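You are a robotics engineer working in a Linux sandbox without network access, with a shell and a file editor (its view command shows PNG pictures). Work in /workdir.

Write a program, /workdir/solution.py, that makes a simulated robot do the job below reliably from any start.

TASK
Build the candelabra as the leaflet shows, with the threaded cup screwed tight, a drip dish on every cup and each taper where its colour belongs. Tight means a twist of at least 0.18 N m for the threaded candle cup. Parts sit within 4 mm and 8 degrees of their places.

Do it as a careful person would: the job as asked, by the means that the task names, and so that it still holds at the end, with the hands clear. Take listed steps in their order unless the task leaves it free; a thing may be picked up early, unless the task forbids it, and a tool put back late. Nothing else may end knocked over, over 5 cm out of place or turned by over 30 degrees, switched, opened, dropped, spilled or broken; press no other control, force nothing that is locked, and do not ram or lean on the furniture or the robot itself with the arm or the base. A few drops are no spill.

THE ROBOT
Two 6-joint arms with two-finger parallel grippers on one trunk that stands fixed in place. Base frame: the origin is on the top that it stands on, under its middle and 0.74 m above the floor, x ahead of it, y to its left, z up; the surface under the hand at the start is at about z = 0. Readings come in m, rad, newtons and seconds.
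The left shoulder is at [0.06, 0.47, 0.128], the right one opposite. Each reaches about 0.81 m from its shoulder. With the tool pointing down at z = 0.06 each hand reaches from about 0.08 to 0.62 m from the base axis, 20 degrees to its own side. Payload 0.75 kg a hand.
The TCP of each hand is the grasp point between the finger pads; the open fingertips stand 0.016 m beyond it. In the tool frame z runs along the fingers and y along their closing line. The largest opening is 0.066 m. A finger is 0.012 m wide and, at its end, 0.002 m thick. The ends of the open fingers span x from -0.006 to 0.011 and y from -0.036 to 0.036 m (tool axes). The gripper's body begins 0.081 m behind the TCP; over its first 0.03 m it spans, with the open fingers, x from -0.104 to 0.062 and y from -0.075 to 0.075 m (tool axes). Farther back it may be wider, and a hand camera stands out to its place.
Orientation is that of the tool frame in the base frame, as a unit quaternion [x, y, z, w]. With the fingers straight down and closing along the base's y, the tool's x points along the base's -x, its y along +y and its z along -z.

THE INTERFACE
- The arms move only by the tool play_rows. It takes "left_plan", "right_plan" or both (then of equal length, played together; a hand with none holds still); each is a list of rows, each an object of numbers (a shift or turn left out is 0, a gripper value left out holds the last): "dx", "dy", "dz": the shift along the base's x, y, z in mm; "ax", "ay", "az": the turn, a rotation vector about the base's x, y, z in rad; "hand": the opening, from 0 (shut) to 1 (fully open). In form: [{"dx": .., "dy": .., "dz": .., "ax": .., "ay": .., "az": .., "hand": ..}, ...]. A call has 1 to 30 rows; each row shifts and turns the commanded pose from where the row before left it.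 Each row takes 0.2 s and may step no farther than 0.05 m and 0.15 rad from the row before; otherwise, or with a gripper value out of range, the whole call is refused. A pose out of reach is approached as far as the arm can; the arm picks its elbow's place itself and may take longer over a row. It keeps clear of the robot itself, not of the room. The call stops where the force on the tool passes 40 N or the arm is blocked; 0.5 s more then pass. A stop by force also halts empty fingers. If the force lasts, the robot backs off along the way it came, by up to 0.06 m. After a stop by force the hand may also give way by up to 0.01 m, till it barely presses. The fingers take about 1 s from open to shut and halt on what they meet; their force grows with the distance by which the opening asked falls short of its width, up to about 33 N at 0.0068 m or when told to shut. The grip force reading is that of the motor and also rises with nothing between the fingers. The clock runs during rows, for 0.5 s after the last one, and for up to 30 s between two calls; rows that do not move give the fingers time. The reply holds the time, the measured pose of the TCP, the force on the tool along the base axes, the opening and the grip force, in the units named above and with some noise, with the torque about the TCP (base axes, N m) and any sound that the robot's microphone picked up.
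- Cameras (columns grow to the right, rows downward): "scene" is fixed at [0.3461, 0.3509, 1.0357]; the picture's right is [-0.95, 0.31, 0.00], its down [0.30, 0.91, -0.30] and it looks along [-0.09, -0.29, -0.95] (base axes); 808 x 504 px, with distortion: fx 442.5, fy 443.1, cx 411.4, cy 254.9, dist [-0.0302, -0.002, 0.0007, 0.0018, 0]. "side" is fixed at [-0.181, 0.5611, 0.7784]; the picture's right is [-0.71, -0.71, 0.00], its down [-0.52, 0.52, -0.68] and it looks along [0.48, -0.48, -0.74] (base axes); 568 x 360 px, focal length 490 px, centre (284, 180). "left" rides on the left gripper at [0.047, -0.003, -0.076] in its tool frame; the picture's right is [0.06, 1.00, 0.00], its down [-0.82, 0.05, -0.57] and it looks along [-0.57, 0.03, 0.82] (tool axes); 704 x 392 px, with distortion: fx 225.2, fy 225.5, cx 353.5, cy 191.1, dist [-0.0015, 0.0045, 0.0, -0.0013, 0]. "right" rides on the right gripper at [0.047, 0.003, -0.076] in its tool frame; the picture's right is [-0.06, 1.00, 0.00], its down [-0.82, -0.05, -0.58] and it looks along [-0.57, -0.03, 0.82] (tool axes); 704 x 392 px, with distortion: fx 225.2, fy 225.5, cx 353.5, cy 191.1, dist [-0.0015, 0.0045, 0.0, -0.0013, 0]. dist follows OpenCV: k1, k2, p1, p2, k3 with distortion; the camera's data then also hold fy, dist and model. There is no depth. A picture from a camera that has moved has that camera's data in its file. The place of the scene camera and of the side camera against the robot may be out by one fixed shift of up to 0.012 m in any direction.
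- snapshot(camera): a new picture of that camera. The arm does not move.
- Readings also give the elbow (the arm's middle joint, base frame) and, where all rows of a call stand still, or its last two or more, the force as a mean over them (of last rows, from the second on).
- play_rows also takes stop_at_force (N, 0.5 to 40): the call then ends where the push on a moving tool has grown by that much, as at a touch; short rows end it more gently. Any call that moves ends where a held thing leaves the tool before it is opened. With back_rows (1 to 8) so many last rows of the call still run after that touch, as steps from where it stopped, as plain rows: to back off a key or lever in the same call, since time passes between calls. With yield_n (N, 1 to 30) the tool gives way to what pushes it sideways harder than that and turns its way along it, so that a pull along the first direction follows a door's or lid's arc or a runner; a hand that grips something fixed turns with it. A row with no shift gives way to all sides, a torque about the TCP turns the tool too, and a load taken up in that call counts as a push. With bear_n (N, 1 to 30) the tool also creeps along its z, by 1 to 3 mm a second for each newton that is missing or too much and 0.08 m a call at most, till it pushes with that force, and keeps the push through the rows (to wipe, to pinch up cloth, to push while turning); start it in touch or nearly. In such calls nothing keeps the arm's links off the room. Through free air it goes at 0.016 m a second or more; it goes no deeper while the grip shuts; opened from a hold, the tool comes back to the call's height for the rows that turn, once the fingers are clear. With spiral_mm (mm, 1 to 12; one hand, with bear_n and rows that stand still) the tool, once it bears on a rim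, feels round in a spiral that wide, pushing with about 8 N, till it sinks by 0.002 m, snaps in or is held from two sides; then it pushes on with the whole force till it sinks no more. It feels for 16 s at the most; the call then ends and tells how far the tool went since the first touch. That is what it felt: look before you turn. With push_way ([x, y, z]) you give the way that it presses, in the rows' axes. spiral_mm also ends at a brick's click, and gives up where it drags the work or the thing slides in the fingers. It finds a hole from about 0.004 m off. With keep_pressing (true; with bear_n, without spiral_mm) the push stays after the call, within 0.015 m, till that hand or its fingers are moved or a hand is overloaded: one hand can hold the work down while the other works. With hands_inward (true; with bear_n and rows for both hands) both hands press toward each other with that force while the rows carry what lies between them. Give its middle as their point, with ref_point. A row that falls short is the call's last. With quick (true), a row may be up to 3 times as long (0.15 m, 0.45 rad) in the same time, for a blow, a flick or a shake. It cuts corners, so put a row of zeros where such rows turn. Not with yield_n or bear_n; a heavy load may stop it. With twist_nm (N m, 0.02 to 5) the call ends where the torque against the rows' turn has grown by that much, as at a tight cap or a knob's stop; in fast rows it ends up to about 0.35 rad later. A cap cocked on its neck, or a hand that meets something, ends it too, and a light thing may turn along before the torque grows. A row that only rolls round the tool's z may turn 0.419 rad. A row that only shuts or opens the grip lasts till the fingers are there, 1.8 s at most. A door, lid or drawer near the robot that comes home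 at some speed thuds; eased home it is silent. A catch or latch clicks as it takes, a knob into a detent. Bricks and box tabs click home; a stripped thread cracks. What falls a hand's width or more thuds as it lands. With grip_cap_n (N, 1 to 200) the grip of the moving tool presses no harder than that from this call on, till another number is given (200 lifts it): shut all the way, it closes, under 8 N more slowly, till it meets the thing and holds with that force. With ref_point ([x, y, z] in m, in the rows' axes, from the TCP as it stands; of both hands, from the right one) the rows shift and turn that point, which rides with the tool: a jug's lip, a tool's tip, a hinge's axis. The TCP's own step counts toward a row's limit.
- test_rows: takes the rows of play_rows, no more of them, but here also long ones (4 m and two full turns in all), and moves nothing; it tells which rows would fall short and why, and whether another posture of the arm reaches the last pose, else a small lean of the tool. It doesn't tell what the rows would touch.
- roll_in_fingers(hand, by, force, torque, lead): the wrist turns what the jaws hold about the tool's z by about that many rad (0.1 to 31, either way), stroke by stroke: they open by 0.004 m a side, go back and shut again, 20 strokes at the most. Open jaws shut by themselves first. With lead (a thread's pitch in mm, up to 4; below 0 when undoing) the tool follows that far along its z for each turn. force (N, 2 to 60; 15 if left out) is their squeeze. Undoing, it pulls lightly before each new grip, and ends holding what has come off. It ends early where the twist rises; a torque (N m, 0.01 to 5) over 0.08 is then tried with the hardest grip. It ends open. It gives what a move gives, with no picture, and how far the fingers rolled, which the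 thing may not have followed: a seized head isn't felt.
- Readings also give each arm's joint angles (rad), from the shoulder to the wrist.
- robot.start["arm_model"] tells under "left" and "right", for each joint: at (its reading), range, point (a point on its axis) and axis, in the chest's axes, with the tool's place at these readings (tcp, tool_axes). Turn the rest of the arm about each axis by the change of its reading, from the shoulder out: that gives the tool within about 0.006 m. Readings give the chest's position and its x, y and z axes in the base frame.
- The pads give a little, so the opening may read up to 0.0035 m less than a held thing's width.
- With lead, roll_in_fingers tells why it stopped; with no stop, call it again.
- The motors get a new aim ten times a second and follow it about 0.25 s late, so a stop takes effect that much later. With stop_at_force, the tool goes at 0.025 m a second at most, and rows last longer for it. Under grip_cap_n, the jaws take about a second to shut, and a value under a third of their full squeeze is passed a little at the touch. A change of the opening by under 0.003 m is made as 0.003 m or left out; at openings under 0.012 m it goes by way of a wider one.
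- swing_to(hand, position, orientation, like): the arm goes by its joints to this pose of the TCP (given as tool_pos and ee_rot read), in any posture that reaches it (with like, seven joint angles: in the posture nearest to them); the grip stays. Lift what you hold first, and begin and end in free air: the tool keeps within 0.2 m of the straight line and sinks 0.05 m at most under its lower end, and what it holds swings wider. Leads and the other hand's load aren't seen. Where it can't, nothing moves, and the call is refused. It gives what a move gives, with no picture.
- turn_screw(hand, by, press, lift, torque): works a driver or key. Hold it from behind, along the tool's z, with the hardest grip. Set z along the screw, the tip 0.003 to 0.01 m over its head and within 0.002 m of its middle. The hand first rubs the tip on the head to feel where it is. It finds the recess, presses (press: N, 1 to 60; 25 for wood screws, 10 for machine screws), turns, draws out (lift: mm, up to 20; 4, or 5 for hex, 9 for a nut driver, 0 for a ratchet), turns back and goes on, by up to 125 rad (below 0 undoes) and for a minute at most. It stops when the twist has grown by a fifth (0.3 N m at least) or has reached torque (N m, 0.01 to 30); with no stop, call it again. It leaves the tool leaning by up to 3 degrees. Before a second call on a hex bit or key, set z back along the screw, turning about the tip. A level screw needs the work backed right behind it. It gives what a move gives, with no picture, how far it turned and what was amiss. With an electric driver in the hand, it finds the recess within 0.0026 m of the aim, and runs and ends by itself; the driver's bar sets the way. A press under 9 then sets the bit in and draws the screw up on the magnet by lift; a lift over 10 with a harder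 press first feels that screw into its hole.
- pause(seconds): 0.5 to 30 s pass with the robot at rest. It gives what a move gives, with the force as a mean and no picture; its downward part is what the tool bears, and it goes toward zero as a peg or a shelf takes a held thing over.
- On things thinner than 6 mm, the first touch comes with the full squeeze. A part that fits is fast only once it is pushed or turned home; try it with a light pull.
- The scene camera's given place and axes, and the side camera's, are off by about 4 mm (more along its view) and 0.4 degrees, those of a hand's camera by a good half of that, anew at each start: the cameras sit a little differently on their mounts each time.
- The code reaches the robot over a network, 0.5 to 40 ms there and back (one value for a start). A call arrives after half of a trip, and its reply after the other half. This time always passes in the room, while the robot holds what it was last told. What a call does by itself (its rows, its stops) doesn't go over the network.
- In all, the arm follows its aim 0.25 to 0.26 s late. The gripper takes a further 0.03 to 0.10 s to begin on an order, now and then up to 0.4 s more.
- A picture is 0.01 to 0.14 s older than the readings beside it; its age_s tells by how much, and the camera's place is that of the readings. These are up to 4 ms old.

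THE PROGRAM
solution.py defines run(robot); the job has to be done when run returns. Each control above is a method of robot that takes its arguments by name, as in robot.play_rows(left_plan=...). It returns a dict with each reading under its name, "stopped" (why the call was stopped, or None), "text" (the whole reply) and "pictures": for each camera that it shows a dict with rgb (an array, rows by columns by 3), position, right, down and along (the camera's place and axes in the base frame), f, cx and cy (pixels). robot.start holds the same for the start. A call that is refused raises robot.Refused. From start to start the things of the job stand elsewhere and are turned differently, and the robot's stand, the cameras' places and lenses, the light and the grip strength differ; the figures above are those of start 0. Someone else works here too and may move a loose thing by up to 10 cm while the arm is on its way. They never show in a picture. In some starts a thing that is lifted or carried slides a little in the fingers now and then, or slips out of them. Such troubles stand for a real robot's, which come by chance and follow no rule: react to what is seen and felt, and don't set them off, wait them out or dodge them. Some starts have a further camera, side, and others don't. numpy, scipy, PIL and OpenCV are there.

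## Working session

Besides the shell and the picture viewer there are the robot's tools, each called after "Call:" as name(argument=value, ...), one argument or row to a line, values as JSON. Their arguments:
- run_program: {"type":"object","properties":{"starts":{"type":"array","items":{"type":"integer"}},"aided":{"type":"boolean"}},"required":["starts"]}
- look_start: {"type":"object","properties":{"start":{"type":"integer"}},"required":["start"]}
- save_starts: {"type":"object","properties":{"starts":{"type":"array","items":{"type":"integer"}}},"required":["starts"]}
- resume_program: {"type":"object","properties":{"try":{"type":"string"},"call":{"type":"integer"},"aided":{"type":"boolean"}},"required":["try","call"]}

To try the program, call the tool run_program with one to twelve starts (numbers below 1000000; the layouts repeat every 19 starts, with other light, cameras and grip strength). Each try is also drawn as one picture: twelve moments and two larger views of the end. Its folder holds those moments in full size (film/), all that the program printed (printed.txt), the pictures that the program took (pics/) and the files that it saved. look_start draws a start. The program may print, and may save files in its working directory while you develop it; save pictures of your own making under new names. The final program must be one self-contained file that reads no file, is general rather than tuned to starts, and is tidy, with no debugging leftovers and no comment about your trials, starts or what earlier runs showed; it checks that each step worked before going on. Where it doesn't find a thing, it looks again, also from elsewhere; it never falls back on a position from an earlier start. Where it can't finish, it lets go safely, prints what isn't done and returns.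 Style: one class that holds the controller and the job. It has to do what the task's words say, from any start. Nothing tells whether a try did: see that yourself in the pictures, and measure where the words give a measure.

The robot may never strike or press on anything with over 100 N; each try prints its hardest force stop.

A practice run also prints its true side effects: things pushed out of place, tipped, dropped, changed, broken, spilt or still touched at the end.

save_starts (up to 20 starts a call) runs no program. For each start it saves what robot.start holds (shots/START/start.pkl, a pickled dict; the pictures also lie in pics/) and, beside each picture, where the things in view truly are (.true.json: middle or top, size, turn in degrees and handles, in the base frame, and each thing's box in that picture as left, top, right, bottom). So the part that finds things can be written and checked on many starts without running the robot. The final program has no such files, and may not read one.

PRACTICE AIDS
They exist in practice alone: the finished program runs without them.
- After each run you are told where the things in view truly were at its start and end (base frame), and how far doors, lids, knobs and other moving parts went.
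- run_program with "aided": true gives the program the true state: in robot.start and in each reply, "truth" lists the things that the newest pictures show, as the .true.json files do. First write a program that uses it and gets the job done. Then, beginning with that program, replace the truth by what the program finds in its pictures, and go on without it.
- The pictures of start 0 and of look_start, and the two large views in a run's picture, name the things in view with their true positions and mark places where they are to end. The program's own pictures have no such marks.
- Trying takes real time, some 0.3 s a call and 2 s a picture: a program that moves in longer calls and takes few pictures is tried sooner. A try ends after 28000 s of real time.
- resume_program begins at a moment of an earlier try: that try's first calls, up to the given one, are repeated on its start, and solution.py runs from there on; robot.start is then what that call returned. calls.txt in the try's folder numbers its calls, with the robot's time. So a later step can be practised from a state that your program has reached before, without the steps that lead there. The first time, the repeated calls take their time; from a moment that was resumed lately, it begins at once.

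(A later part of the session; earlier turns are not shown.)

```bash
cd /workdir && cat src/p1.py src/p3.py
```

```text
"""Builds the candelabra of the leaflet with a two-armed robot.

The parts are found by their colour and outline, and their known shapes are then fitted to the edges
in the pictures.  One Kalman filter holds the poses of the parts together with the errors of the arms
and cameras, so that a hand can be steered by what its own camera sees.
"""
from functools import lru_cache
from itertools import islice
from types import SimpleNamespace as Record

import cv2
import numpy as np
from scipy.spatial import cKDTree
from scipy.spatial.transform import Rotation

MM = 0.001
DEGREE = np.pi / 180

# The arms: waist (limits counted towards the trunk), shoulder, elbow, forearm roll, wrist pitch, wrist roll.
UPPER_ARM = np.array([0.0595, 0.0, 0.3])
FOREARM = 0.3
HAND_LENGTH = 0.2
JOINT_LOW = np.array([-1.6, -1.45, 0.5, -2.4, 0.3, -2.9])
JOINT_HIGH = np.array([1.315, 1.15, 2.95, 2.4, 2.1, 2.9])
JOINT_READINGS = [0, 1, 3, 4, 5, 6]

# The soft joints: rad by which one trails its aim, and rad more of that and of sag for each N m that it bears.
JOINT_FRICTION = np.array([3, 10, 3, 2.5, 4, 3]) * 0.001
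LOAD_FRICTION = np.array([0, 1.85, 1.5, 0, 0, 0]) * 0.001
JOINT_SAG = np.array([0, 3.6, 2.2, 7, 0, 0]) * 0.001
FULL_OPENING = 66 * MM
FINGERTIP = 16 * MM
CAMERA_PLACE, CAMERA_AXIS = np.array([47, 0, -76]) * MM, np.array([-0.57, 0, 0.82])  # roughly, in the tool's frame
ROW_UNITS = np.array([1000, 1000, 1000, 1, 1, 1])

# Errors of an arm: joint offsets, sag, backlash, a part that wanders with the posture, base and tool.
ARM_SPREAD = 0.001 * np.array([25, 25, 25, 30, 30, 60, 8, 15, 30, 30, 2, 2, 2, 2, 2, 2,
                               2, 2, 3, 4, 4, 5, 4, 4, 3, 2, 2, 2])
BACKLASH, WANDER, BASE, TOOL = slice(10, 16), slice(16, 22), slice(22, 25), slice(25, 28)

# Colours as stretches between two values of log red/green, log blue/green and log brightness, all
# taken against the green of the table.
COLOURS = {
    "table": [((0.02, 0.01, -0.5), (0.0, 0.0, 0.0)), ((-0.03, -0.02, 0.0), (0.06, 0.03, 0.35))],
    "grey": [((0.19, 0.10, -0.1), (0.26, 0.13, 0.5))],
    "dark": [((0.22, 0.13, -1.2), (0.23, 0.13, -0.3))],
    "white": [((0.25, 0.11, 0.45), (0.26, 0.14, 0.9))],
    "blue": [((0.04, 0.28, 0.1), (0.14, 0.22, 0.0)), ((0.04, 0.27, 0.5), (0.17, 0.19, 0.45))],
    "pink": [((0.64, 0.17, 0.0), (0.38, 0.18, 0.4)), ((0.64, 0.17, 0.2), (0.48, 0.14, -0.2))],
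    "cream": [((0.32, 0.0, 0.1), (0.29, 0.07, 0.7))],
    "brass": [((0.52, -0.42, 0.1), (0.3, -0.1, 0.6)), ((0.45, -0.3, -0.2), (0.32, -0.14, -0.1)),
              ((0.48, -0.42, 0.4), (0.3, -0.3, 0.5))],
    "wood": [((0.54, -0.13, 0.0), (0.42, -0.05, -0.3)), ((0.52, -0.14, 0.2), (0.38, -0.06, 0.4))],
}
COLOUR_SPREAD = np.array([0.05, 0.05, 0.22], np.float32)

TABLE = ((-0.07, 0.72), (-0.6, 0.62))  # the stretch of x and of y in which things are looked for
THINGS = [("leaflet", "white"), ("foot", "brass"), ("long arm", "brass"), ("short arm", "brass"), ("cup", "brass"),
          ("bead", "white"), ("collar", "blue"), ("taper", "pink"), ("taper", "pink"), ("taper", "blue"),
          ("taper", "blue"), ("taper", "cream"), ("rack", "wood"), *[("dish", "grey")] * 5]

# The tilts (degrees) at which a thing comes to rest: as it is laid out, and after a fall.
RESTS = {"long arm": (0, 102, 180), "short arm": (0, 102, 180), "bead": (0, 90), "cup": (90, 0, 180),
         "dish": (0, 90, 180), "taper": (0, 90)}

# How a part is held: its width there, the heights on its axis at which it may be taken, and how far
# behind the fingertips that place lies when it stands and when it lies (mm).
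GRIPS = {"foot": (40, (62,), 8, 8), "long arm": (36, (11,), 7, 7), "short arm": (36, (11,), 7, 7),
         "bead": (39, (12,), 8, 11), "collar": (43, (6.5,), 3.5, 3.5), "cup": (27, (35,), 11, 12),
         "dish": (53, (7.5,), 3.5, 3.5), "taper": (19, (62, 48, 80, 100), 14, 6)}
GRIP_FORCE, HARDEST_GRIP = 20, 200
HOVER = 60 * MM
BEST_STAND = (0.29, 0.03)  # where both hands reach all round the candelabra
SNUG_TORQUE, TIGHT_TORQUE = 0.16, 0.27  # N m; tight is well over the 0.18 asked for, to cover the reading's error
THREAD_LEAD = 0.2 * MM  # for each rad


def shift(x, y, z):
    pose = np.eye(4)
    pose[:3, 3] = x, y, z
    return pose


def turn(x, y, z):
    """The pose that turns by the given rotation vector."""
    pose = np.eye(4)
    pose[:3, :3] = cv2.Rodrigues(np.array([x, y, z], float))[0]
    return pose


def inverse(pose):
    return np.linalg.inv(pose)


def moved(pose, points):
    return points @ pose[:3, :3].T + pose[:3, 3]


def nudged(pose, twist):
    """The pose shifted by twist[:3] and turned about its own origin by twist[3:]."""
    result = turn(*twist[3:]) @ pose
    result[:3, 3] = pose[:3, 3] + twist[:3]
    return result


def difference(pose, other):
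    """The twist that nudges `other` into `pose`."""
    rotation = Rotation.from_matrix(pose[:3, :3] @ other[:3, :3].T)
    return np.r_[pose[:3, 3] - other[:3, 3], rotation.as_rotvec()]


def carry(lever):
    """The matrix that moves a twist's point of reference by the lever."""
    matrix = np.eye(6)
    matrix[:3, 3:] = np.cross(lever, np.eye(3))
    return matrix


def both(pose):
    """The matrix that turns both halves of a twist as the pose does."""
    return np.kron(np.eye(2), pose[:3, :3])


def spread(across, up=0.0, tilt=0.0, spin=0.0):
    """Standard deviations of a twist, given in mm and degrees."""
    return np.array([across * MM, across * MM, up * MM, tilt * DEGREE, tilt * DEGREE, spin * DEGREE])


def pointing(tilt):
    """The tool with its fingers down, leaning by `tilt` towards +x, closing along y."""
    return turn(0, np.pi - tilt, 0)


def arm_chain(shoulder, angles):
    """The tool's pose, and a point on and the direction of each joint's axis."""
    waist = turn(0, 0, angles[0])
    elbow = shoulder + moved(waist @ turn(0, angles[1], 0), UPPER_ARM)
    forearm = waist @ turn(0, angles[1] + angles[2], 0) @ turn(0, 0, angles[3])
    wrist = elbow + FOREARM * forearm[:3, 2]
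    tool = forearm @ turn(0, angles[4], 0) @ turn(0, 0, angles[5])
    tool[:3, 3] = wrist + HAND_LENGTH * tool[:3, 2]
    points = np.array([shoulder, shoulder, elbow, wrist, wrist, wrist])
    axes = np.array([waist[:3, 2], waist[:3, 1], waist[:3, 1], forearm[:3, 2], forearm[:3, 1], tool[:3, 2]])
    return tool, points, axes


def arm_jacobian(tool, points, axes):
    return np.vstack([np.cross(axes, tool[:3, 3] - points).T, axes.T])


def arm_angles(shoulder, tool):
    """The joint angles for a pose of the tool, or for many; a pose too far away gives the stretched arm."""
    x, y, z = np.moveaxis(tool[..., :3, 3] - HAND_LENGTH * tool[..., :3, 2] - shoulder, -1, 0)
    upper, kink = np.hypot(UPPER_ARM[0], UPPER_ARM[2]), np.arctan2(UPPER_ARM[0], UPPER_ARM[2])
    bend = np.arccos(np.clip((x * x + y * y + z * z - upper ** 2 - FOREARM ** 2) / (2 * upper * FOREARM), -1, 1))
    waist = np.arctan2(y, x)
    lean = np.arctan2(np.hypot(x, y), z) - np.arctan2(FOREARM * np.sin(bend), upper + FOREARM * np.cos(bend))
    ahead, left, up = np.moveaxis(tool[..., :3, :3], (-2, -1), (0, 1))
    ahead, left = np.cos(waist) * ahead + np.sin(waist) * left, np.cos(waist) * left - np.sin(waist) * ahead
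    across, along = (np.cos(lean + bend + angle) * ahead - np.sin(lean + bend + angle) * up for angle in (0, -np.pi / 2))
    return np.stack([waist, lean - kink, bend + kink, np.arctan2(left[2], across[2]),
                     np.arccos(np.clip(along[2], -1, 1)), np.arctan2(along[1], -along[0])], axis=-1)


def gravity_load(tool, points, axes):
    """Rough torques of the links' own weight about shoulder, elbow, forearm roll and wrist pitch."""
    masses = (((points[1] + points[2]) / 2, 0.8, 2), ((points[2] + points[3]) / 2, 0.7, 3),
              (points[3] + 0.08 * tool[:3, 2], 0.9, 6))
    load = np.zeros(6)
    for middle, mass, joints in masses:
        lever = middle - points[:joints]
        load[:joints] += 9.81 * mass * (lever[:, 0] * axes[:joints, 1] - lever[:, 1] * axes[:joints, 0])
    return load[1:5]


def grounded(kind, attitude):
    """The pose in which a thing that is turned so touches the table, with its middle over the origin."""
    shape = shape_of(kind)
    x, y, _ = moved(attitude, shape.middle)
    return shift(-x, -y, -moved(attitude, shape.vertices)[:, 2].min()) @ attitude


def rests_of(kind, fallen):
    """For each way in which a kind of thing may rest, its poses over the origin of the table."""
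    if kind == "leaflet":
        return [[turn(0, 0, yaw * DEGREE) for yaw in range(-40, 40, 2)]]
    ways = []
    for tilt in RESTS.get(kind, (0,))[:None if fallen else 1]:
        rest = shift(0, 0, 8 * MM * (kind == "taper" and tilt == 0)) @ grounded(kind, turn(tilt * DEGREE, 0, 0))
        span = 2 * np.pi if tilt % 180 else np.pi * (kind in ("long arm", "short arm", "rack"))
        ways.append([turn(0, 0, yaw) @ rest for yaw in np.arange(0, span + 0.01, 9 * MM / shape_of(kind).radius)])
    return ways


def likely_poses(view, to_camera, colours, kind, rests, count):
    """The poses on the table in which a shape covers its colour best, and no more than that."""
    shape = shape_of(kind)
    step = (8 if kind == "leaflet" else 3) * MM
    spots = np.stack(np.meshgrid(*[np.arange(low, high, step) for low, high in TABLE], [0.0]), axis=-1).reshape(-1, 3)
    inside = shape.cloud[np.linspace(0, len(shape.cloud) - 1, 48).astype(int)]
    nearby = cv2.dilate(colours, np.ones((7, 7), np.uint8))
    middles = moved(to_camera, spots + moved(rests[0], shape.middle) * [kind == "leaflet", 0, 1])
    pixels = np.clip(project(view, middles), 0, view.size - 1).astype(int)
    spots = spots[in_picture(view, middles, 0) & (nearby[pixels[:, 1], pixels[:, 0]] > 0.4)][:30000]
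    if not len(spots):
        return []
    ways = ring(1, 0, 16)
    scores = []
    for rest in rests:
        cloud = moved(rest, shape.cloud)
        around = cloud[(cloud @ ways.T).argmax(axis=0)] + 9 * MM * ways
        probes = np.vstack([moved(rest, inside), around]) @ to_camera[:3, :3].T
        values = sample(colours, project(view, np.float32(moved(to_camera, spots)[:, None] + probes)))
        scores.append(values[:, :len(inside)].mean(axis=1) - 0.8 * values[:, len(inside):].mean(axis=1))
    best, scores, poses = np.argmax(scores, axis=0), np.max(scores, axis=0), []
    while len(poses) < count and scores.max() > 0.15:
        peak = scores.argmax()
        poses.append(shift(*spots[peak]) @ rests[best[peak]])
        scores[np.linalg.norm(spots - spots[peak], axis=1) < 15 * MM] = 0
    return poses


def align(view, colours, shape, pose, prior, screens):
    """Fits a shape to the picture from a pose in the camera's frame that is known to the covariance `prior`."""
    line = contour(view, shape, pose, screens, most=150)
    if line.rim.sum() < 12:
        return None
    motion = pixel_jacobian(view, pose, line.points)
    values, vectors = np.linalg.eigh(prior)
    root, twist = vectors * np.sqrt(np.maximum(values, 0)), np.zeros(6)
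    blur = np.sqrt(((motion @ root) ** 2).sum(axis=(1, 2)).mean())
    if blur > 1.2:
        pixels, random, draw = project(view, moved(pose, line.points)), np.random.default_rng(0), np.zeros(6)
        for scale, count in ((1.4, 60 * blur ** 2), (min(1.0, 4 / blur), 500), (min(0.5, 1.5 / blur), 300)):
            draws = np.vstack([draw, draw + scale * random.standard_normal((int(min(count, 6000)), 6))])
            shifts = np.float32(draws @ root.T) @ np.float32(motion.reshape(-1, 6).T)
            scores = likeness(view, colours, line, np.float32(pixels) + shifts.reshape(len(draws), -1, 2))
            draw = draws[np.argmax(scores - 0.004 * (draws ** 2).sum(axis=1))]
        twist = root @ draw
    for reaches in ((4, 3, 3), (2, 2, 2)):
        line = contour(view, shape, nudged(pose, twist), screens)
        if line.rim.sum() < 12:
            return None
        for reach in reaches:
            weight, pull, agreement, support = edge_evidence(view, nudged(pose, twist), line, reach)
            pull = pull + weight @ twist
            twist = prior @ np.linalg.solve(np.eye(6) + weight @ prior, pull)
    pose = nudged(pose, twist)
    pixels = project(view, moved(pose, line.points))[None]
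    inner = pixels[:, line.rim] - 1.5 * line.normals[line.rim]
    return Record(pose=pose, weight=weight, pull=pull - weight @ twist, agreement=agreement, size=line.rim.sum(),
                  support=support, score=likeness(view, colours, line, pixels)[0], colour=sample(colours, inner).mean(),
                  table=sample(view.colours["table"], inner).mean())


@lru_cache(maxsize=None)
def hand_spheres(opening):
    """Spheres (x, y, z, radius) that cover the gripper, for an opening in whole mm."""
    shape = shape_of("first finger")
    finger = np.vstack([shape.vertices, shape.cloud[np.unique(np.round(shape.cloud / (7 * MM)), axis=0, return_index=True)[1]]])
    finger = np.c_[finger + [0, opening * MM / 2, 0], np.zeros(len(finger))]
    spheres = [finger, finger * [1, -1, 1, 1], [[0, 0, z, 0.04] for z in (-0.14, -0.17, -0.2)]]
    for box in (((-32, 32), (-75, 75), (-125, -76)), ((-104, -30), (-28, 28), (-150, -81)),
                ((30, 66), (-25, 25), (-120, -66))):
        grid = np.meshgrid(*[np.linspace(low + 10, high - 10, (high - low) // 20 + 1) for low, high in box], [14])
        spheres.append(np.stack(grid, axis=-1).reshape(-1, 4) * MM)
    return np.vstack(spheres)


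def link_spheres(points):
    """Spheres that cover the upper arm and the forearm."""
    centres = np.vstack([np.linspace(points[1], points[2], 8), np.linspace(points[2], points[3], 9)])
    return np.c_[centres, np.full(len(centres), 0.045)]


def placed(pose, spheres):
    return np.c_[moved(pose, spheres[:, :3]), spheres[:, 3]]


def clearance(obstacles, spheres, most=0.04):
    """The smallest gap between the spheres and the obstacles, up to `most`."""
    for radius in np.unique(spheres[:, 3])[::-1]:
        if most > 0:
            gaps = obstacles.query(spheres[spheres[:, 3] == radius, :3], distance_upper_bound=radius + most)[0] - radius
            most = min(most, gaps.min())
    return most


def headroom(spheres):
    """The smallest gap between the spheres and the table."""
    return (spheres[:, 2] - spheres[:, 3]).min()


@lru_cache(maxsize=None)
def surface_of(kind):
    return cKDTree(shape_of(kind).cloud)


def body_room(angles):
    """How far the hand keeps from its own shoulder, and the wrist from the waist's axis, beyond what they must."""
    _, lean, bend, roll, pitch, _ = np.moveaxis(angles, -1, 0)
    across = UPPER_ARM[0] * np.cos(bend) - UPPER_ARM[2] * np.sin(bend)
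    along = UPPER_ARM[0] * np.sin(bend) + UPPER_ARM[2] * np.cos(bend) + FOREARM
    palm = np.sqrt(across ** 2 + along ** 2 + 0.13 ** 2
                   + 2 * 0.13 * (across * np.sin(pitch) * np.cos(roll) + along * np.cos(pitch)))
    return np.minimum(palm - 0.18, across * np.cos(lean + bend) + along * np.sin(lean + bend) - 0.06)


def strain(hand, angles):
    """How awkward a posture is, or each of many; infinite beyond the joints' limits."""
    angles = angles * [-np.sign(hand.shoulder[1]), 1, 1, 1, 1, 1]
    margins, room = np.minimum(angles - JOINT_LOW, JOINT_HIGH - angles), body_room(angles) - 0.015
    cost = np.exp(-np.abs(margins) / [0.08, 0.2, 0.2, 0.2, 0.2, 0.2]) + [0, 0, 0, 0.15, 0, 0.08] * angles ** 2
    return np.where(np.minimum(margins.min(axis=-1), room) < 0, np.inf, cost.sum(axis=-1) + np.exp(-np.abs(room) / 0.02))


@lru_cache(maxsize=None)
def grasps_of(kind, purpose):
    """The ways to hold a part in order to "carry", "screw" or "turn" it, as poses of the tool in its frame."""
    def grasp(frame, tilt, depth, width, dislike, slack=20):
        pose = frame @ pointing(tilt * DEGREE) @ shift(-2 * MM * (purpose != "screw"), 0, depth * MM - FINGERTIP)
        sight = inverse(pose)[:3, 3] - CAMERA_PLACE
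        off_centre = np.arccos(sight @ CAMERA_AXIS / np.linalg.norm(sight)) / DEGREE
        return Record(pose=pose, point=frame[:3, 3], width=width, dislike=dislike,
                      opening=min(width + slack, int(FULL_OPENING / MM)),
                      blindness=np.exp((off_centre - 31) / 3) if off_centre < 35 else np.inf)

    width, heights, standing, lying = GRIPS[kind]
    if purpose == "screw":
        return [grasp(shift(0, 0, heights[0] * MM), 0, standing, width, 0)]
    if purpose == "carry":
        return [grasp(turn(0, 0, azimuth * DEGREE) @ shift(0, 0, height * MM), tilt, standing, width,
                      0.2 * rank + ((tilt - (15 if kind == "taper" else 25)) / 25) ** 2 + 0.5 * (azimuth / 90) ** 2)
                for rank, height in enumerate(heights) for tilt in (-20, 0, 15, 27, 40, 46, 52)
                for azimuth in (range(-90, 90, 10) if kind.endswith("arm") else (0,))]
    if kind.endswith("arm"):
        return [grasp(shift(x * MM, 0, 18 * MM) @ turn(roll * DEGREE, 0, 0), tilt, 6, 7, 2 + abs(tilt) / 50, 13)
                for x in (-35, 35) for roll in (-140, -102, -60, -40, 40, 60, 102, 140) for tilt in (-20, 0, 20)]
    grasps = [grasp(shift(0, 0, heights[0] * MM), side * tilt, depth, width, abs(tilt - 45) / 50 + (slack < 20), slack)
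              for side in (1, -1) for tilt in (35, 45, 55, 70, 90, 110, 135, 180)
              for depth, slack in ((lying, 20), (lying / 2, 12))]
    if kind == "cup":
        grasps += [grasp(shift(0, 0, 23 * MM) @ turn(side * np.pi / 2, 0, 0), 0, 10, 46, 2) for side in (1, -1)]
    return grasps


@lru_cache(maxsize=None)
def spins_of(kind):
    """The turns about its own axis that leave a part as it is."""
    return np.array([turn(0, 0, angle * DEGREE) for angle in range(0, 360, 180 if kind.endswith("arm") else 10)])
```

```bash
cd /workdir && cat src/p4.py
```

```text
class CandelabraBuilder:
    """Controls the robot and builds the candelabra."""

    def __init__(self, robot):
        self.robot = robot
        self.state, self.covariance = np.zeros(0), np.zeros((0, 0))
        self.hands = [self.new_hand(name) for name in ("left", "right")]
        self.fixed_cameras = [self.new_body(name, local=camera_pose(picture), spreads=spread(8, 8, 0.5, 0.5))
                              for name, picture in robot.start["pictures"].items() if name in ("scene", "side")]
        self.things = [self.new_body(kind, colour=colour) for kind, colour in THINGS]
        self.trunk = self.new_body("trunk", local=np.eye(4))
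        self.foot = self.named("foot")[0]
        self.post = self.new_body("post", self.foot, shift(0, 0, 88 * MM), spread(0, spin=30), "brass")
        self.things.append(self.post)
        self.steps = self.leaflet_steps()
        self.mirages, self.setbacks, self.attempt, self.arranged, self.done = [], [], None, False, False
        self.top = 0.17  # the height that the hands keep while it isn't known where the candelabra stands

    # What is known: the poses of hands, cameras and things, in one filter.

    def new_states(self, spreads):
        index = slice(len(self.state), len(self.state) + len(spreads))
        self.state = np.pad(self.state, (0, len(spreads)))
        self.covariance = np.pad(self.covariance, (0, len(spreads)))
        self.covariance[index, index] = np.diag(spreads ** 2)
        return index

    def new_body(self, kind, parent=None, local=None, spreads=np.zeros(6), colour=None):
        """A camera or thing at a pose in its parent's frame; without a pose it is yet to be found."""
        return Record(index=self.new_states(spreads), kind=kind, parent=parent, local=local, colour=colour,
                      last_seen=None, fallen=False, seen_closely=False, step=None)

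    def new_hand(self, name):
        start = self.robot.start
        shoulder = np.add(start["chest position"], start["arm_model"][name]["point"][1])
        hand = Record(index=self.new_states(ARM_SPREAD), kind="hand", name=name, parent=None, shoulder=shoulder,
                      senses=np.array([-1, 1, 1, -1, 1, -1]) if name == "left" else np.ones(6), angles=None,
                      backlash=np.zeros(6), headings=np.zeros(6), bias=np.zeros(6), stop="", grasp=None,
                      free_height=0.0)
        self.state[hand.index][BACKLASH] = 0.002
        hand.fingers = [self.new_body(kind, hand) for kind in ("first finger", "second finger")]
        self.read(hand, start)
        hand.command = hand.reading
        mount = inverse(arm_chain(shoulder, hand.angles)[0]) @ camera_pose(start["pictures"][name])
        hand.camera = self.new_body(name, hand, mount, spread(4, 4, 0.2, 0.2))
        return hand

    def named(self, kind, colour=None):
        return [thing for thing in self.things if thing.kind == kind and colour in (None, thing.colour)]

    @staticmethod
    def lineage(body):
        """The body and all that it rests on."""
        bodies = [body]
        while bodies[-1].parent is not None:
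            bodies.append(bodies[-1].parent)
        return bodies

    def is_built(self, thing):
        return any(body is self.foot for body in self.lineage(thing))

    def known(self):
        return [thing for thing in self.things
                if all(body.kind == "hand" or body.local is not None for body in self.lineage(thing))]

    @staticmethod
    def joint_errors(hand, angles):
        """The matrix that gives the errors of the joints from the first states of an arm."""
        sag = np.eye(6)[:, 1:5] * gravity_load(*arm_chain(hand.shoulder, angles))
        return np.hstack([np.eye(6), sag, -np.diag(hand.backlash), np.eye(6)])

    def true_chain(self, hand):
        errors = self.state[hand.index]
        angles = hand.angles + hand.joint_errors @ errors[:BASE.start]
        tool, points, axes = arm_chain(hand.shoulder + errors[BASE], angles)
        return tool @ shift(*errors[TOOL]), points, axes

    def pose_of(self, body):
        if body is None:
            return np.eye(4)
        if body.kind == "hand":
            return self.true_chain(body)[0]
        return self.pose_of(body.parent) @ nudged(body.local, self.state[body.index])

    def jacobian_of(self, body):
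        """How a body's pose changes with the state."""
        jacobian = np.zeros((6, len(self.state)))
        if body.kind == "hand":
            tool, points, axes = self.true_chain(body)
            jacobian[:, body.index] = np.hstack([arm_jacobian(tool, points, axes) @ body.joint_errors,
                                                 np.eye(6)[:, :3], both(tool)[:, :3]])
            return jacobian
        parent = self.pose_of(body.parent)
        if body.parent is not None:
            jacobian = carry((self.pose_of(body) - parent)[:3, 3]) @ self.jacobian_of(body.parent)
        jacobian[:, body.index] += both(parent)
        return jacobian

    def seen_from(self, camera, body):
        """A body's pose in the frame of a camera, and how that changes with the state."""
        eye, pose = self.pose_of(camera), self.pose_of(body)
        jacobian = self.jacobian_of(body) - carry((pose - eye)[:3, 3]) @ self.jacobian_of(camera)
        return inverse(eye) @ pose, both(eye).T @ jacobian

    def attach(self, body, parent, pose, spreads):
        """Starts the estimate of a body anew, at a pose in the base frame."""
        body.parent, body.local = parent, inverse(self.pose_of(parent)) @ pose
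        self.state[body.index] = self.covariance[body.index] = self.covariance[:, body.index] = 0
        self.loosen(body, spreads)

    def loosen(self, body, spreads):
        self.covariance[body.index, body.index] += np.diag(spreads ** 2)

    def absorb(self, camera, body, fit):
        """Corrects the state by a fitted pose, trusting it no further than the shape's model goes."""
        sight = fit.pose[:3, 3]
        floor = np.diag(spread(0.15, 0.15, 0.25, 0.25) ** 2) * (400 if body.kind in ("rack", "leaflet") else 1)
        floor[:3, :3] += 0.008 ** 2 * np.outer(sight, sight) + 0.0005 ** 2 * (sight @ sight) * np.eye(3)
        soften = np.linalg.inv(np.eye(6) + fit.weight @ floor)
        weight, pull, before = soften @ fit.weight, soften @ fit.pull, self.state
        for _ in range(3):
            pose, jacobian = self.seen_from(camera, body)
            shared = self.covariance @ jacobian.T
            gain = shared @ np.linalg.inv(np.eye(6) + weight @ jacobian @ shared)
            self.state = before + gain @ (pull + weight @ (difference(fit.pose, pose) + jacobian @ (self.state - before)))
        self.covariance = self.covariance - gain @ weight @ shared.T
        self.covariance = (self.covariance + self.covariance.T) / 2

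    # Looking.

    def view_of(self, camera):
        view = make_view(self.robot.snapshot(camera=camera.kind)["pictures"][camera.kind])
        view.camera, view.fits = camera, {}
        return view

    def screens(self, view):
        """What may hide something else from the view, by the id of each body."""
        to_camera = inverse(self.pose_of(view.camera))
        bodies = self.known() + (view.camera.parent.fingers if view.camera.parent else [])
        return {id(body): screen(shape_of(body.kind), to_camera @ self.pose_of(body)) for body in bodies}

    def confirm(self, view, body, screens=None, least=0.55):
        """Fits a known body to the view and, if enough of its outline is there, learns from it."""
        others = [faces for key, faces in (screens or self.screens(view)).items() if key != id(body)]
        pose, jacobian = self.seen_from(view.camera, body)
        fit = view.fits[id(body)] = align(view, colour_map(view, body.colour), shape_of(body.kind), pose,
                                          jacobian @ self.covariance @ jacobian.T, others)
        if fit is not None:
            fit.good = fit.agreement > least and fit.table < 0.35 and fit.colour > 0.15
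            if fit.good:
                self.absorb(view.camera, body, fit)
                body.seen_closely |= np.linalg.norm(pose[:3, 3]) < 0.22
        return fit is not None and fit.good

    def study(self, view, first=()):
        """Confirms the known things in a view, those given and the largest first."""
        to_camera = inverse(self.pose_of(view.camera))

        def apparent_size(thing):
            shape = shape_of(thing.kind)
            points = moved(to_camera @ self.pose_of(thing), shape.cloud[::10])
            return in_picture(view, points).mean() * min(shape.radius, 0.07) / np.linalg.norm(points.mean(axis=0))

        sizes = {id(thing): apparent_size(thing) for thing in self.known()}
        things = [thing for thing in self.known() if sizes[id(thing)] * view.focal[0] > 12
                  and (thing is not self.post or self.post_turn_known())]
        things.sort(key=lambda thing: (thing.kind in ("leaflet", "rack"), id(thing) not in map(id, first), -sizes[id(thing)]))
        for _ in range(2):
            screens = self.screens(view)
            things = [thing for thing in things if not self.confirm(view, thing, screens)]

    def post_turn_known(self):
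        return self.covariance[self.post.index, self.post.index][5, 5] < (10 * DEGREE) ** 2

    def fits_for(self, view, thing):
        """What a view says about a thing and about all that is built on the same foot."""
        built = self.is_built(thing)
        return list(filter(None, (view.fits.get(id(other)) for other in self.known()
                                  if other is thing or built and self.is_built(other))))

    def shows(self, view, thing):
        return sum(fit.size * (fit.good - 0.3) for fit in self.fits_for(view, thing)) > 0

    def look(self, hand, *wanted):
        """Takes a picture with a hand's camera, which has to show the wanted things about where they should be."""
        view = self.view_of(hand.camera)
        roots = [self.foot if self.is_built(thing) else thing for thing in wanted]
        self.study(view, roots)
        for thing, root in zip(wanted, roots):
            if not self.fits_for(view, thing):
                raise RuntimeError(f"the {thing.kind} is out of sight")
            for doubt in (3, 9):
                if not self.shows(view, thing):
                    self.loosen(root, self.doubt_about(root, doubt))
                    self.study(view, [root])
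            if not self.shows(view, thing) and root.seen_closely and root is not self.foot:
                self.confirm(view, thing, least=0.35)  # glare may blot out much of an outline
            if not self.shows(view, thing) and root.parent is None:
                self.lose(root)
                raise RuntimeError(f"the {root.kind} isn't where it was")
        return view

    def doubt_about(self, thing, size):
        """How a thing may have moved unseen, by about `size` mm."""
        if thing.parent is not None and thing.parent.kind == "hand":
            return np.array([size * MM, 0.1 * size * MM, size * MM, 0.5 * size * DEGREE, 2 * size * DEGREE, 0.5 * size * DEGREE])
        return self.resting_spread(thing, self.pose_of(thing), size, size / 2) * [1, 1, 0, 0.3, 0.3, 1]

    def missing(self):
        return [thing for thing in self.things if thing.local is None]

    def lose(self, thing, fallen=False):
        """Gives up the estimate of a thing's pose; if it was only ever seen from afar, that was a mirage."""
        thing.last_seen, thing.fallen = self.pose_of(thing)[:3, 3], thing.fallen or fallen
        if not thing.seen_closely:
            self.mirages.append((thing.kind, thing.last_seen))
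        if thing is self.foot:
            self.top = max(self.top, *(moved(self.pose_of(other), shape_of(other.kind).vertices)[:, 2].max()
                                       for other in self.known() if self.is_built(other)))
            self.loosen(self.post, spread(0, spin=30))
        thing.parent, thing.local, thing.seen_closely = None, None, False

    def claim(self, view, least):
        """Searches a view for all things that are missing; a camera far away isn't believed twice about a place."""
        for thing in self.missing():
            if self.claim_seated(view, thing):
                continue
            for score, fit, pose in self.detect(view, thing):
                mirage = any(kind == thing.kind and np.linalg.norm(place - pose[:3, 3]) < 0.02 for kind, place in self.mirages)
                if score > least and fit.agreement > 0.3 and not (mirage and fit.pose[2, 3] > 0.3):
                    self.attach(thing, None, pose, self.resting_spread(thing, pose, 60, 15))
                    self.absorb(view.camera, thing, fit)
                    break

    def claim_seated(self, view, thing):
        """Tells whether a view shows a missing part in the place to which it was last brought."""
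        step = thing.step
        if step is None or step.part is not None or self.foot.local is None or view.camera.parent is None:
            return False
        seat = self.pose_of(step.holder) @ step.place
        self.attach(thing, step.holder, seat, spread(0.7, 3 if thing.kind == "cup" else 0.7, 1.5, 2))
        if np.linalg.norm((seat - self.pose_of(view.camera))[:3, 3]) < 0.25 and self.confirm(view, thing, least=0.65):
            step.part = None if thing.kind == "cup" else thing
            return True
        thing.parent = thing.local = None
        return False

    def detect(self, view, thing):
        """Searches the whole table in the view for things of one kind; gives the poses, best first."""
        eye, shape = self.pose_of(view.camera), shape_of(thing.kind)
        screens = self.screens(view)
        if thing.kind == "taper":
            screens.pop(id(self.named("rack")[0]), None)
        free = np.ones(view.size[::-1], np.float32)
        for faces in screens.values():
            for corners in project(view, np.dstack([faces.flat, np.ones(faces.flat.shape[:2])])):
                cv2.fillConvexPoly(free, np.int32(np.clip(corners, -4000, 4000) * 8), 0, shift=3)
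        colours, found, screens = colour_map(view, thing.colour) * free, [], list(self.screens(view).values())
        for rests in rests_of(thing.kind, thing.fallen):
            for pose in likely_poses(view, inverse(eye), colours, thing.kind, rests, 10):
                prior = both(eye).T @ np.diag(self.resting_spread(thing, pose, 4, 3) ** 2) @ both(eye)
                fit = align(view, colours, shape, inverse(eye) @ pose, prior, screens)
                if fit is not None:
                    found.append((fit.score, fit, eye @ fit.pose))
        return sorted(found, key=lambda entry: -entry[0])

    @staticmethod
    def resting_spread(thing, pose, across, spin):
        """How well a thing on the table is known; round things that stand upright have no spin."""
        if thing.kind == "taper":
            return spread(across, 1, 1.5, spin * (pose[2, 2] < 0.9))
        spins = thing.kind in ("long arm", "short arm", "rack", "leaflet") or pose[2, 2] < 0.9
        return spread(across, 0.2, 0.2 if pose[2, 2] > 0.9 else 3, spin * spins)

    def read(self, hand, reply):
        """Takes in a hand's readings."""
        hand.reading = shift(*reply[hand.name + "_tool_pos"])
        hand.reading[:3, :3] = Rotation.from_quat(reply[hand.name + "_ee_rot"]).as_matrix()
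        hand.joints = np.array(reply[hand.name + "_joint angles"], float)
        angles = hand.joints[JOINT_READINGS] * hand.senses
        tool, points, axes = arm_chain(hand.shoulder, angles)
        weights = np.array([12, 12, 12, 1.4, 1.4, 1.4])
        jacobian = arm_jacobian(tool, points, axes) * weights[:, None]
        angles += np.linalg.solve(jacobian.T @ jacobian + np.eye(6), jacobian.T @ (weights * difference(hand.reading, tool)))
        if hand.angles is not None:
            step = angles - hand.angles
            hand.backlash = np.clip(hand.backlash + step / 0.005, -1, 1)
            wander = np.arange(hand.index.start, hand.index.stop)[WANDER]
            kept = np.exp(-np.linalg.norm(step) / 0.5 - np.minimum(np.abs(step), 0.005) * 6)
            self.state[wander] *= kept
            self.covariance[wander] *= kept[:, None]
            self.covariance[:, wander] *= kept
            self.covariance[wander, wander] += (1 - kept ** 2) * ARM_SPREAD[WANDER] ** 2
        hand.angles, hand.joint_errors = angles, self.joint_errors(hand, angles)
        hand.gap = reply[hand.name + "_finger_gap"]
        for finger, side in zip(hand.fingers, (1, -1)):
            finger.local = shift(0, side * hand.gap / 2, 0)
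```

```bash
cd /workdir && cat src/p5.py
```

```text
    # Moving.  A move that goes wrong raises RuntimeError, from which the job recovers.

    def play(self, hand, poses, opening=None, touching=False, **options):
        """Commands the tool through poses; tells whether nothing stopped it, as only a `touching` move may be."""
        twists = []
        for before, after in zip([hand.command, *poses], poses):
            twist = difference(after, before)
            count = int(max(np.linalg.norm(twist[:3]) / 0.048, np.linalg.norm(twist[3:]) / 0.14)) + 1
            twists += [twist / count] * count
        rows = [dict(zip(("dx", "dy", "dz", "ax", "ay", "az"), map(float, twist * ROW_UNITS))) for twist in twists]
        if opening is not None:
            rows[0]["hand"] = min(opening * MM / FULL_OPENING, 1.0)
        for first in range(0, len(rows), 30):
            if not self.accept(hand, self.robot.play_rows(**{hand.name + "_plan": rows[first:first + 30]}, **options)):
                if touching:
                    return False
                raise RuntimeError(f"the {hand.name} arm was stopped on its way")
        hand.command = poses[-1]
        return True

    def accept(self, hand, reply):
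        """Takes in the reply to a hand's move; tells whether the move went as commanded."""
        for each in self.hands:
            self.read(each, reply)
        hand.stop = reply["stopped"] or "out of reach" * ("out of reach" in reply["text"])
        if hand.stop:
            self.note("accept", hand.stop)
            hand.command, hand.headings, hand.bias = hand.reading, np.zeros(6), np.zeros(6)
        part = self.part_in(hand)
        if part and hand.grasp and (not self.holds(hand) or "left the tool" in hand.stop):
            self.lose(part, fallen=True)
            hand.grasp = None
            raise RuntimeError(f"the {part.kind} slipped out of the fingers")
        return not hand.stop

    def part_in(self, hand):
        return next((thing for thing in self.things if thing.parent is hand), None)

    @staticmethod
    def holds(hand):
        return -5 < hand.gap / MM - hand.grasp.width < 4

    @staticmethod
    def aim_for(hand, angles):
        """Where the soft joints have to be sent to come to these readings."""
        load = np.r_[0, gravity_load(*arm_chain(hand.shoulder, angles)), 0]
        return angles + hand.bias - JOINT_SAG * load + hand.headings * (JOINT_FRICTION + LOAD_FRICTION * np.abs(load))

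    def follow(self, hand, postures, **options):
        """Moves through joint readings, and learns by how much the joints fall short of them."""
        aims = []
        for before, after in zip([hand.angles, *postures], postures):
            hand.headings = np.where(np.abs(after - before) > 0.0004, np.sign(after - before), hand.headings)
            aims += [self.aim_for(hand, angles) for angles in ([after] if aims else [before, after])]
        if self.play(hand, [arm_chain(hand.shoulder, aim)[0] for aim in aims], **options) and not options.get("touching"):
            hand.bias = np.clip(hand.bias + postures[-1] - hand.angles, -0.04, 0.04)

    def fix_command(self, hand):
        """Names the pose that the arm is to hold, since the one that rows count from changes with a stop or a push."""
        tool = arm_chain(hand.shoulder, self.aim_for(hand, hand.angles))[0]
        try:
            reply = self.robot.swing_to(hand=hand.name, position=tool[:3, 3].tolist(), like=hand.joints.tolist(),
                                        orientation=Rotation.from_matrix(tool[:3, :3]).as_quat().tolist())
        except self.robot.Refused:
            return
        hand.command = tool
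        self.accept(hand, reply)

    def angles_for(self, hand, tool):
        """The joint readings at which the tool truly has this pose."""
        errors = self.state[hand.index]
        angles = arm_angles(hand.shoulder + errors[BASE], tool @ shift(*-errors[TOOL]))
        angles = angles - self.joint_errors(hand, angles) @ errors[:BASE.start]
        backlash = np.clip(hand.backlash + (angles - hand.angles) / 0.005, -1, 1)
        return angles + errors[BACKLASH] * (backlash - hand.backlash)

    def glide(self, hand, tool, step=12 * MM, **options):
        """Moves the tool along a straight line."""
        start = self.pose_of(hand)
        twist = difference(tool, start)
        count = int(max(np.linalg.norm(twist[:3]) / step, np.linalg.norm(twist[3:]) / 0.06)) + 1
        postures = [self.angles_for(hand, nudged(start, twist * (row + 1) / count)) for row in range(count)]
        self.follow(hand, postures, **options)

    def reach(self, hand, tool, tolerance):
        """Glides to a pose and makes up for what the soft joints fall short, but doesn't push on what stops it."""
        bias, miss = hand.bias, np.inf
        for _ in range(4):
            self.glide(hand, tool)
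            before, miss = miss, np.linalg.norm(difference(tool, self.pose_of(hand))[:3])
            if miss < tolerance or miss > max(0.8 * before, 2.5 * MM):
                break
        if miss > tolerance + 2 * MM:
            hand.bias = bias
            self.follow(hand, [hand.angles], touching=True)
        if miss > 6 * MM:
            raise RuntimeError(f"something is in the {hand.name} hand's way")

    def trim(self, hand, offset):
        """Shifts the tool a little, coming in from the same side each time so that the joints stick alike."""
        goal = shift(*offset) @ hand.command
        sideways = np.cross([0, 0, 1], goal[:3, 3] - hand.shoulder)
        back = 3 * MM * sideways / np.linalg.norm(sideways) + [0, 0, 8 * MM]
        self.play(hand, [shift(*share * back) @ goal for share in (1, 1, 0.4, 0, 0)])

    def sink(self, hand, depth, sideways=(0, 0)):
        """Lowers the tool slowly without turning its aim."""
        shares = np.linspace(0, 1, int(depth / (2.6 * MM)) + 2)[1:]
        poses = [shift(*share * np.r_[sideways, -depth]) @ hand.command for share in shares]
        return self.play(hand, poses, touching=True)

    def lower(self, hand, goal, firmly_below=0.0):
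        """Lowers the held part to a pose, or till it meets something; gives the height that is left.

        Only within `firmly_below` of the goal, where the part slides in a guide, is it pushed on past a first check.
        """
        def miss():
            return difference(goal, self.pose_of(self.part_in(hand)))[:3]

        checks, steered = 0, np.zeros(2)
        while checks <= 2 * (4 * MM < -miss()[2] < firmly_below) and -miss()[2] > 1.2 * MM:
            before = miss()
            depth = np.clip(-before[2], 3 * MM, 5 * MM)
            sideways = np.clip(steered + 0.5 * before[:2], -3 * MM, 3 * MM) - steered
            steered += sideways
            moved_on = self.sink(hand, depth, sideways)
            self.note("down", np.r_[miss(), 0, 0, 0])
            checks += 3 * (not moved_on) + ((miss() - before)[2] < 0.3 * depth)
        return -miss()[2]

    def roll(self, hand, angle, pace=0.13, lead=0.0, **options):
        """Rolls the tool about its own axis; tells whether nothing stopped it."""
        angles = np.linspace(0, angle, int(abs(angle) / pace) + 2)[1:]
        return self.play(hand, [hand.command @ shift(0, 0, lead * each) @ turn(0, 0, each) for each in angles],
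                         touching=True, **options)

    def rise(self, hand, height):
        """Lifts the tool straight up, as far as the arm's reach allows."""
        while height > 5 * MM and self.angles_for(hand, shift(0, 0, height) @ self.pose_of(hand))[2] < 0.35:
            height -= 5 * MM
        self.glide(hand, shift(0, 0, height) @ self.pose_of(hand))

    def set_opening(self, hand, opening, force=GRIP_FORCE):
        self.play(hand, [hand.command], opening, touching=True, grip_cap_n=force)

    def travel(self, hand, tool, opening=None):
        """Takes the tool to a pose by a way that keeps clear of everything known."""
        hand.bias = np.zeros(6)
        self.fix_command(hand)
        postures = self.free_way(hand, self.angles_for(hand, tool), opening)
        if postures is None:
            raise RuntimeError(f"the {hand.name} arm has no free way")
        hand.free_height = 0.0
        self.follow(hand, postures, opening=opening)
        hand.free_height = tool[2, 3]

    # Planning.

    def layout(self):
        """The kind and pose of everything that isn't in a hand, by id."""
        return {id(thing): (thing.kind, self.pose_of(thing)) for thing in [*self.known(), self.trunk]
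                if self.lineage(thing)[-1].kind != "hand"}

    @staticmethod
    def obstacles(layout, without=None, extra=np.zeros((0, 3))):
        clouds = [moved(pose, shape_of(kind).cloud) for key, (kind, pose) in layout.items() if key != id(without)]
        return cKDTree(np.vstack([extra, *clouds]), balanced_tree=False)

    def other(self, hand):
        return self.hands[hand is self.hands[0]]

    def arm_shell(self, hand):
        """Points on the outside of an arm as it stands."""
        tool, points, _ = self.true_chain(hand)
        spheres = np.vstack([placed(tool, hand_spheres(66)), link_spheres(points)])
        return np.vstack([spheres[:, :3] + spheres[:, 3:] * way for way in (*np.eye(3), *-np.eye(3))])

    def free_way(self, hand, goal, opening):
        """Postures, one to a row, that lead to the goal without touching anything."""
        obstacles = self.obstacles(self.layout(), extra=self.arm_shell(self.other(hand)))
        spheres = hand_spheres(max(int(hand.gap / MM), opening or 0))
        for thing in self.known():
            if self.lineage(thing)[-1] is hand:
                cloud = moved(inverse(self.pose_of(hand)) @ self.pose_of(thing), shape_of(thing.kind).cloud[::4])
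                spheres = np.vstack([spheres, np.c_[cloud, np.zeros(len(cloud))]])
        errors = hand.joint_errors @ self.state[hand.index][:BASE.start]
        floor = self.top * (self.foot.local is None)

        def room(angles):
            tool, points, _ = arm_chain(hand.shoulder, angles + errors)
            gripper = placed(tool, spheres)
            most = min(headroom(gripper) - floor, body_room(angles), 0.035)
            return clearance(obstacles, np.vstack([gripper, link_spheres(points)]), most)

        start, random = hand.angles, np.random.default_rng(0)
        ends = [arm_chain(hand.shoulder, angles)[0] for angles in (start, goal)]
        ways = [[start, goal]]
        for scale in np.linspace(0.2, 1.0, 120):
            lifts = random.normal([0, 0, 0.1, 0, 0, 0], [0.07, 0.07, 0.06, 0.15, 0.15, 0.15], (2, 6)) * scale
            vias = [arm_angles(hand.shoulder, nudged(end, lift)) for end, lift in zip(ends, lifts)]
            vias.append(arm_angles(hand.shoulder, nudged(arm_chain(hand.shoulder, (start + goal) / 2)[0], lifts.sum(axis=0))))
            ways += [[start, *chosen, goal] for chosen in (vias[:1], vias[1:2], vias[2:], vias[:2])
                     if all(strain(hand, via) < np.inf for via in chosen)]
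        ways.sort(key=lambda way: sum(self.rows_between(*leg) for leg in zip(way, way[1:])))
        rooms = room(start), room(goal)
        for wanted in (0.03, 0.018, 0.01):
            for way in ways:
                postures = np.vstack([np.linspace(before, after, int(self.rows_between(before, after)) + 2)[1:]
                                      for before, after in zip(way, way[1:])])
                checks = np.vstack([postures[:-1], (postures + np.vstack([start, postures[:-1]])) / 2])
                if all(room(angles) > min(wanted, *(end - 3 * MM + 0.004 * self.rows_between(angles, fixed)
                                                    for end, fixed in zip(rooms, (start, goal))))
                       for angles in random.permutation(checks)):
                    return list(postures)
        return None

    @staticmethod
    def rows_between(before, after):
        """Enough rows for a move of the joints that no row is too long or turns too far."""
        step = np.abs(after - before)
        return max(np.linalg.norm(step * [0.65, 0.65, 0.5, 0.15, 0.2, 0]) / 0.04, np.linalg.norm(step) / 0.095)

    def postures_for(self, hand, tools):
        """About the joint readings for poses of the tool, good enough to judge them by."""
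        return arm_angles(hand.shoulder, tools) - self.state[hand.index][:6]

    def site(self, kind, pose, grasps, lift, obstacles):
        """The ways to take or leave a part at a pose: for each hand and grasp, a bound on the cost and the best way."""
        tools = pose @ spins_of(kind)[None] @ np.array([grasp.pose for grasp in grasps])[:, None]
        slant = np.where(tools[..., 2, 2] < -0.45, 4 * tools[..., 2, 1] ** 2, np.inf)
        slant += sum(3 * np.exp(-np.linalg.norm((tools - tool) * [2, 2, 2, 25], axis=(2, 3))) for tool in self.setbacks)
        costs = np.array([slant + sum(strain(hand, self.postures_for(hand, shift(0, 0, z) @ tools)) for z in (0, lift))
                          for hand in self.hands])

        @lru_cache(maxsize=None)
        def best(side, index):
            hand, spheres, result = self.hands[side], hand_spheres(grasps[index].opening), (np.inf, None)
            for spin in np.argsort(costs[side, index]):
                cost, tool = costs[side, index, spin], tools[index, spin]
                if cost >= result[0]:
                    break
                swept = np.vstack([placed(shift(0, 0, z) @ tool, spheres) for z in (0, 0.012, lift / 2, lift)])
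                if headroom(swept) < 0.2 * MM or headroom(swept[swept[:, 3] > 0]) < 2 * MM:
                    continue
                links = link_spheres(arm_chain(hand.shoulder, arm_angles(hand.shoulder, tool))[1])
                room = clearance(surface_of(kind), placed(inverse(pose), swept), 10 * MM) + 1.5 * MM
                room = clearance(obstacles, np.vstack([swept, links]), room)
                if room > 3 * MM:
                    sight = moved(tool, np.outer(np.linspace(0.35, 0.8, 6), CAMERA_PLACE))
                    cost += 4 * (obstacles.query(sight, distance_upper_bound=0.01)[0].min() < 7 * MM)
                    cost += 3 * np.exp(-room / (4 * MM)) + 1.5 * np.exp(-headroom(swept) / (1.5 * MM))
                    result = min(result, (cost, tool), key=lambda way: way[0])
            return result

        return Record(pose=pose, grasps=grasps, bounds=costs.min(axis=2), best=best)

    def transfer(self, part, source, target, seating=False):
        """The best way to take a part from one site to another with one hand, if there is any."""
        dislikes = np.array([grasp.dislike + (grasp.blindness if seating else 0) for grasp in source.grasps])
        bounds, best = dislikes + source.bounds / 2 + target.bounds, Record(cost=np.inf)
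        for side, index in zip(*np.unravel_index(np.argsort(bounds, axis=None), bounds.shape)):
            if bounds[side, index] >= best.cost:
                break
            first, take = source.best(side, index)
            second, give = target.best(side, index) if take is not None else (np.inf, None)
            if dislikes[index] + first / 2 + second < best.cost:
                best = Record(cost=dislikes[index] + first / 2 + second, hand=self.hands[side], part=part, take=take,
                              grasp=source.grasps[index], source=source.pose, seating=seating,
                              target=give @ inverse(take) @ source.pose)
        return best if best.cost < np.inf else None

    def free_spots(self, kind, obstacles):
        """Places on the table with room around them for a part: some that both hands reach, and some for each."""
        spots = np.array([shift(x, y, 0) for x in np.arange(0.08, 0.56, 0.02) for y in np.arange(-0.46, 0.47, 0.02)])
        flat = cKDTree(obstacles.data[obstacles.data[:, 2] < 0.3, :2])
        room = flat.query(spots[:, :2, 3])[0] - np.abs(shape_of(kind).vertices[:, :2]).max()
        tools = spots[:, None] @ np.array([spin @ shift(0, 0, 0.05) @ pointing(tilt * DEGREE)
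                                           for spin in spins_of("cup")[::4] for tilt in (10, 35)])
        left, right = (strain(hand, self.postures_for(hand, tools)).min(axis=1) for hand in self.hands)
        crowding = np.where(room > 0.025, 40 * np.maximum(0.08 - room, 0) + 2 * np.abs(spots[:, 1, 3]), np.inf)
        chosen = []
        for cost in [left + right] * 6 + [3 * left, 3 * right] * 3:
            if (cost + crowding).min() < np.inf:
                chosen.append(spots[np.argmin(cost + crowding)])
                crowding[np.linalg.norm((spots - chosen[-1])[:, :2, 3], axis=1) < 0.06] = np.inf
        return chosen

    @staticmethod
    def stands(kind, spots, tilt=0):
        """Poses in which a part may be set down at the spots, tilted by so many degrees."""
        rest = grounded(kind, turn(tilt * DEGREE, 0, 0))
        yaws = range(0, 360, 45) if tilt else range(0, 180, 45) if kind.endswith("arm") else (0,)
        return [spot @ turn(0, 0, yaw * DEGREE) @ rest for spot in spots for yaw in yaws]

    def route(self, part, seat, lift, layout, stops):
        """Transfers that bring a part to its seat, with so many stops on the table; None if there are none."""
        @lru_cache(maxsize=None)
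        def site(place, purpose):
            return self.site(part.kind, poses[place], grasps_of(part.kind, purpose), HOVER, obstacles)

        @lru_cache(maxsize=None)
        def leg(start, end):
            purposes = ("carry", "turn") if upright[start] and upright[end] else ("turn",)
            return next(filter(None, (self.transfer(part, site(start, each), site(end, each)) for each in purposes)), None)

        @lru_cache(maxsize=None)
        def last(start):
            purpose = "screw" if part.kind == "cup" else "carry" if upright[start] else "turn"
            if upright[start] or part.kind == "taper":
                return self.transfer(part, site(start, purpose), goal(purpose), seating=True)
            return None

        @lru_cache(maxsize=None)
        def goal(purpose):
            return self.site(part.kind, seat, grasps_of(part.kind, purpose), lift, obstacles)

        poses, obstacles = [layout[id(part)][1]], self.obstacles(layout, without=part)
        if stops:
            spots = self.free_spots(part.kind, obstacles)
            poses += self.stands(part.kind, spots)
            poses += self.stands(part.kind, spots[::2], max(RESTS[part.kind][:2])) if poses[0][2, 2] < 0.9 else []
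        upright, places = [pose[2, 2] > 0.9 for pose in poses], range(1, len(poses))
        routes = [[[last(0)]],
                  ([leg(0, stop), last(stop)] for stop in places if last(stop)),
                  ([leg(0, first), leg(first, stop), last(stop)] for first in places if leg(0, first)
                   for stop in islice(filter(last, places), 3))][stops]
        return min(islice(filter(all, routes), 8), key=self.cost_of, default=None)

    @staticmethod
    def cost_of(route):
        return sum(leg.cost + 2 for leg in route)
```

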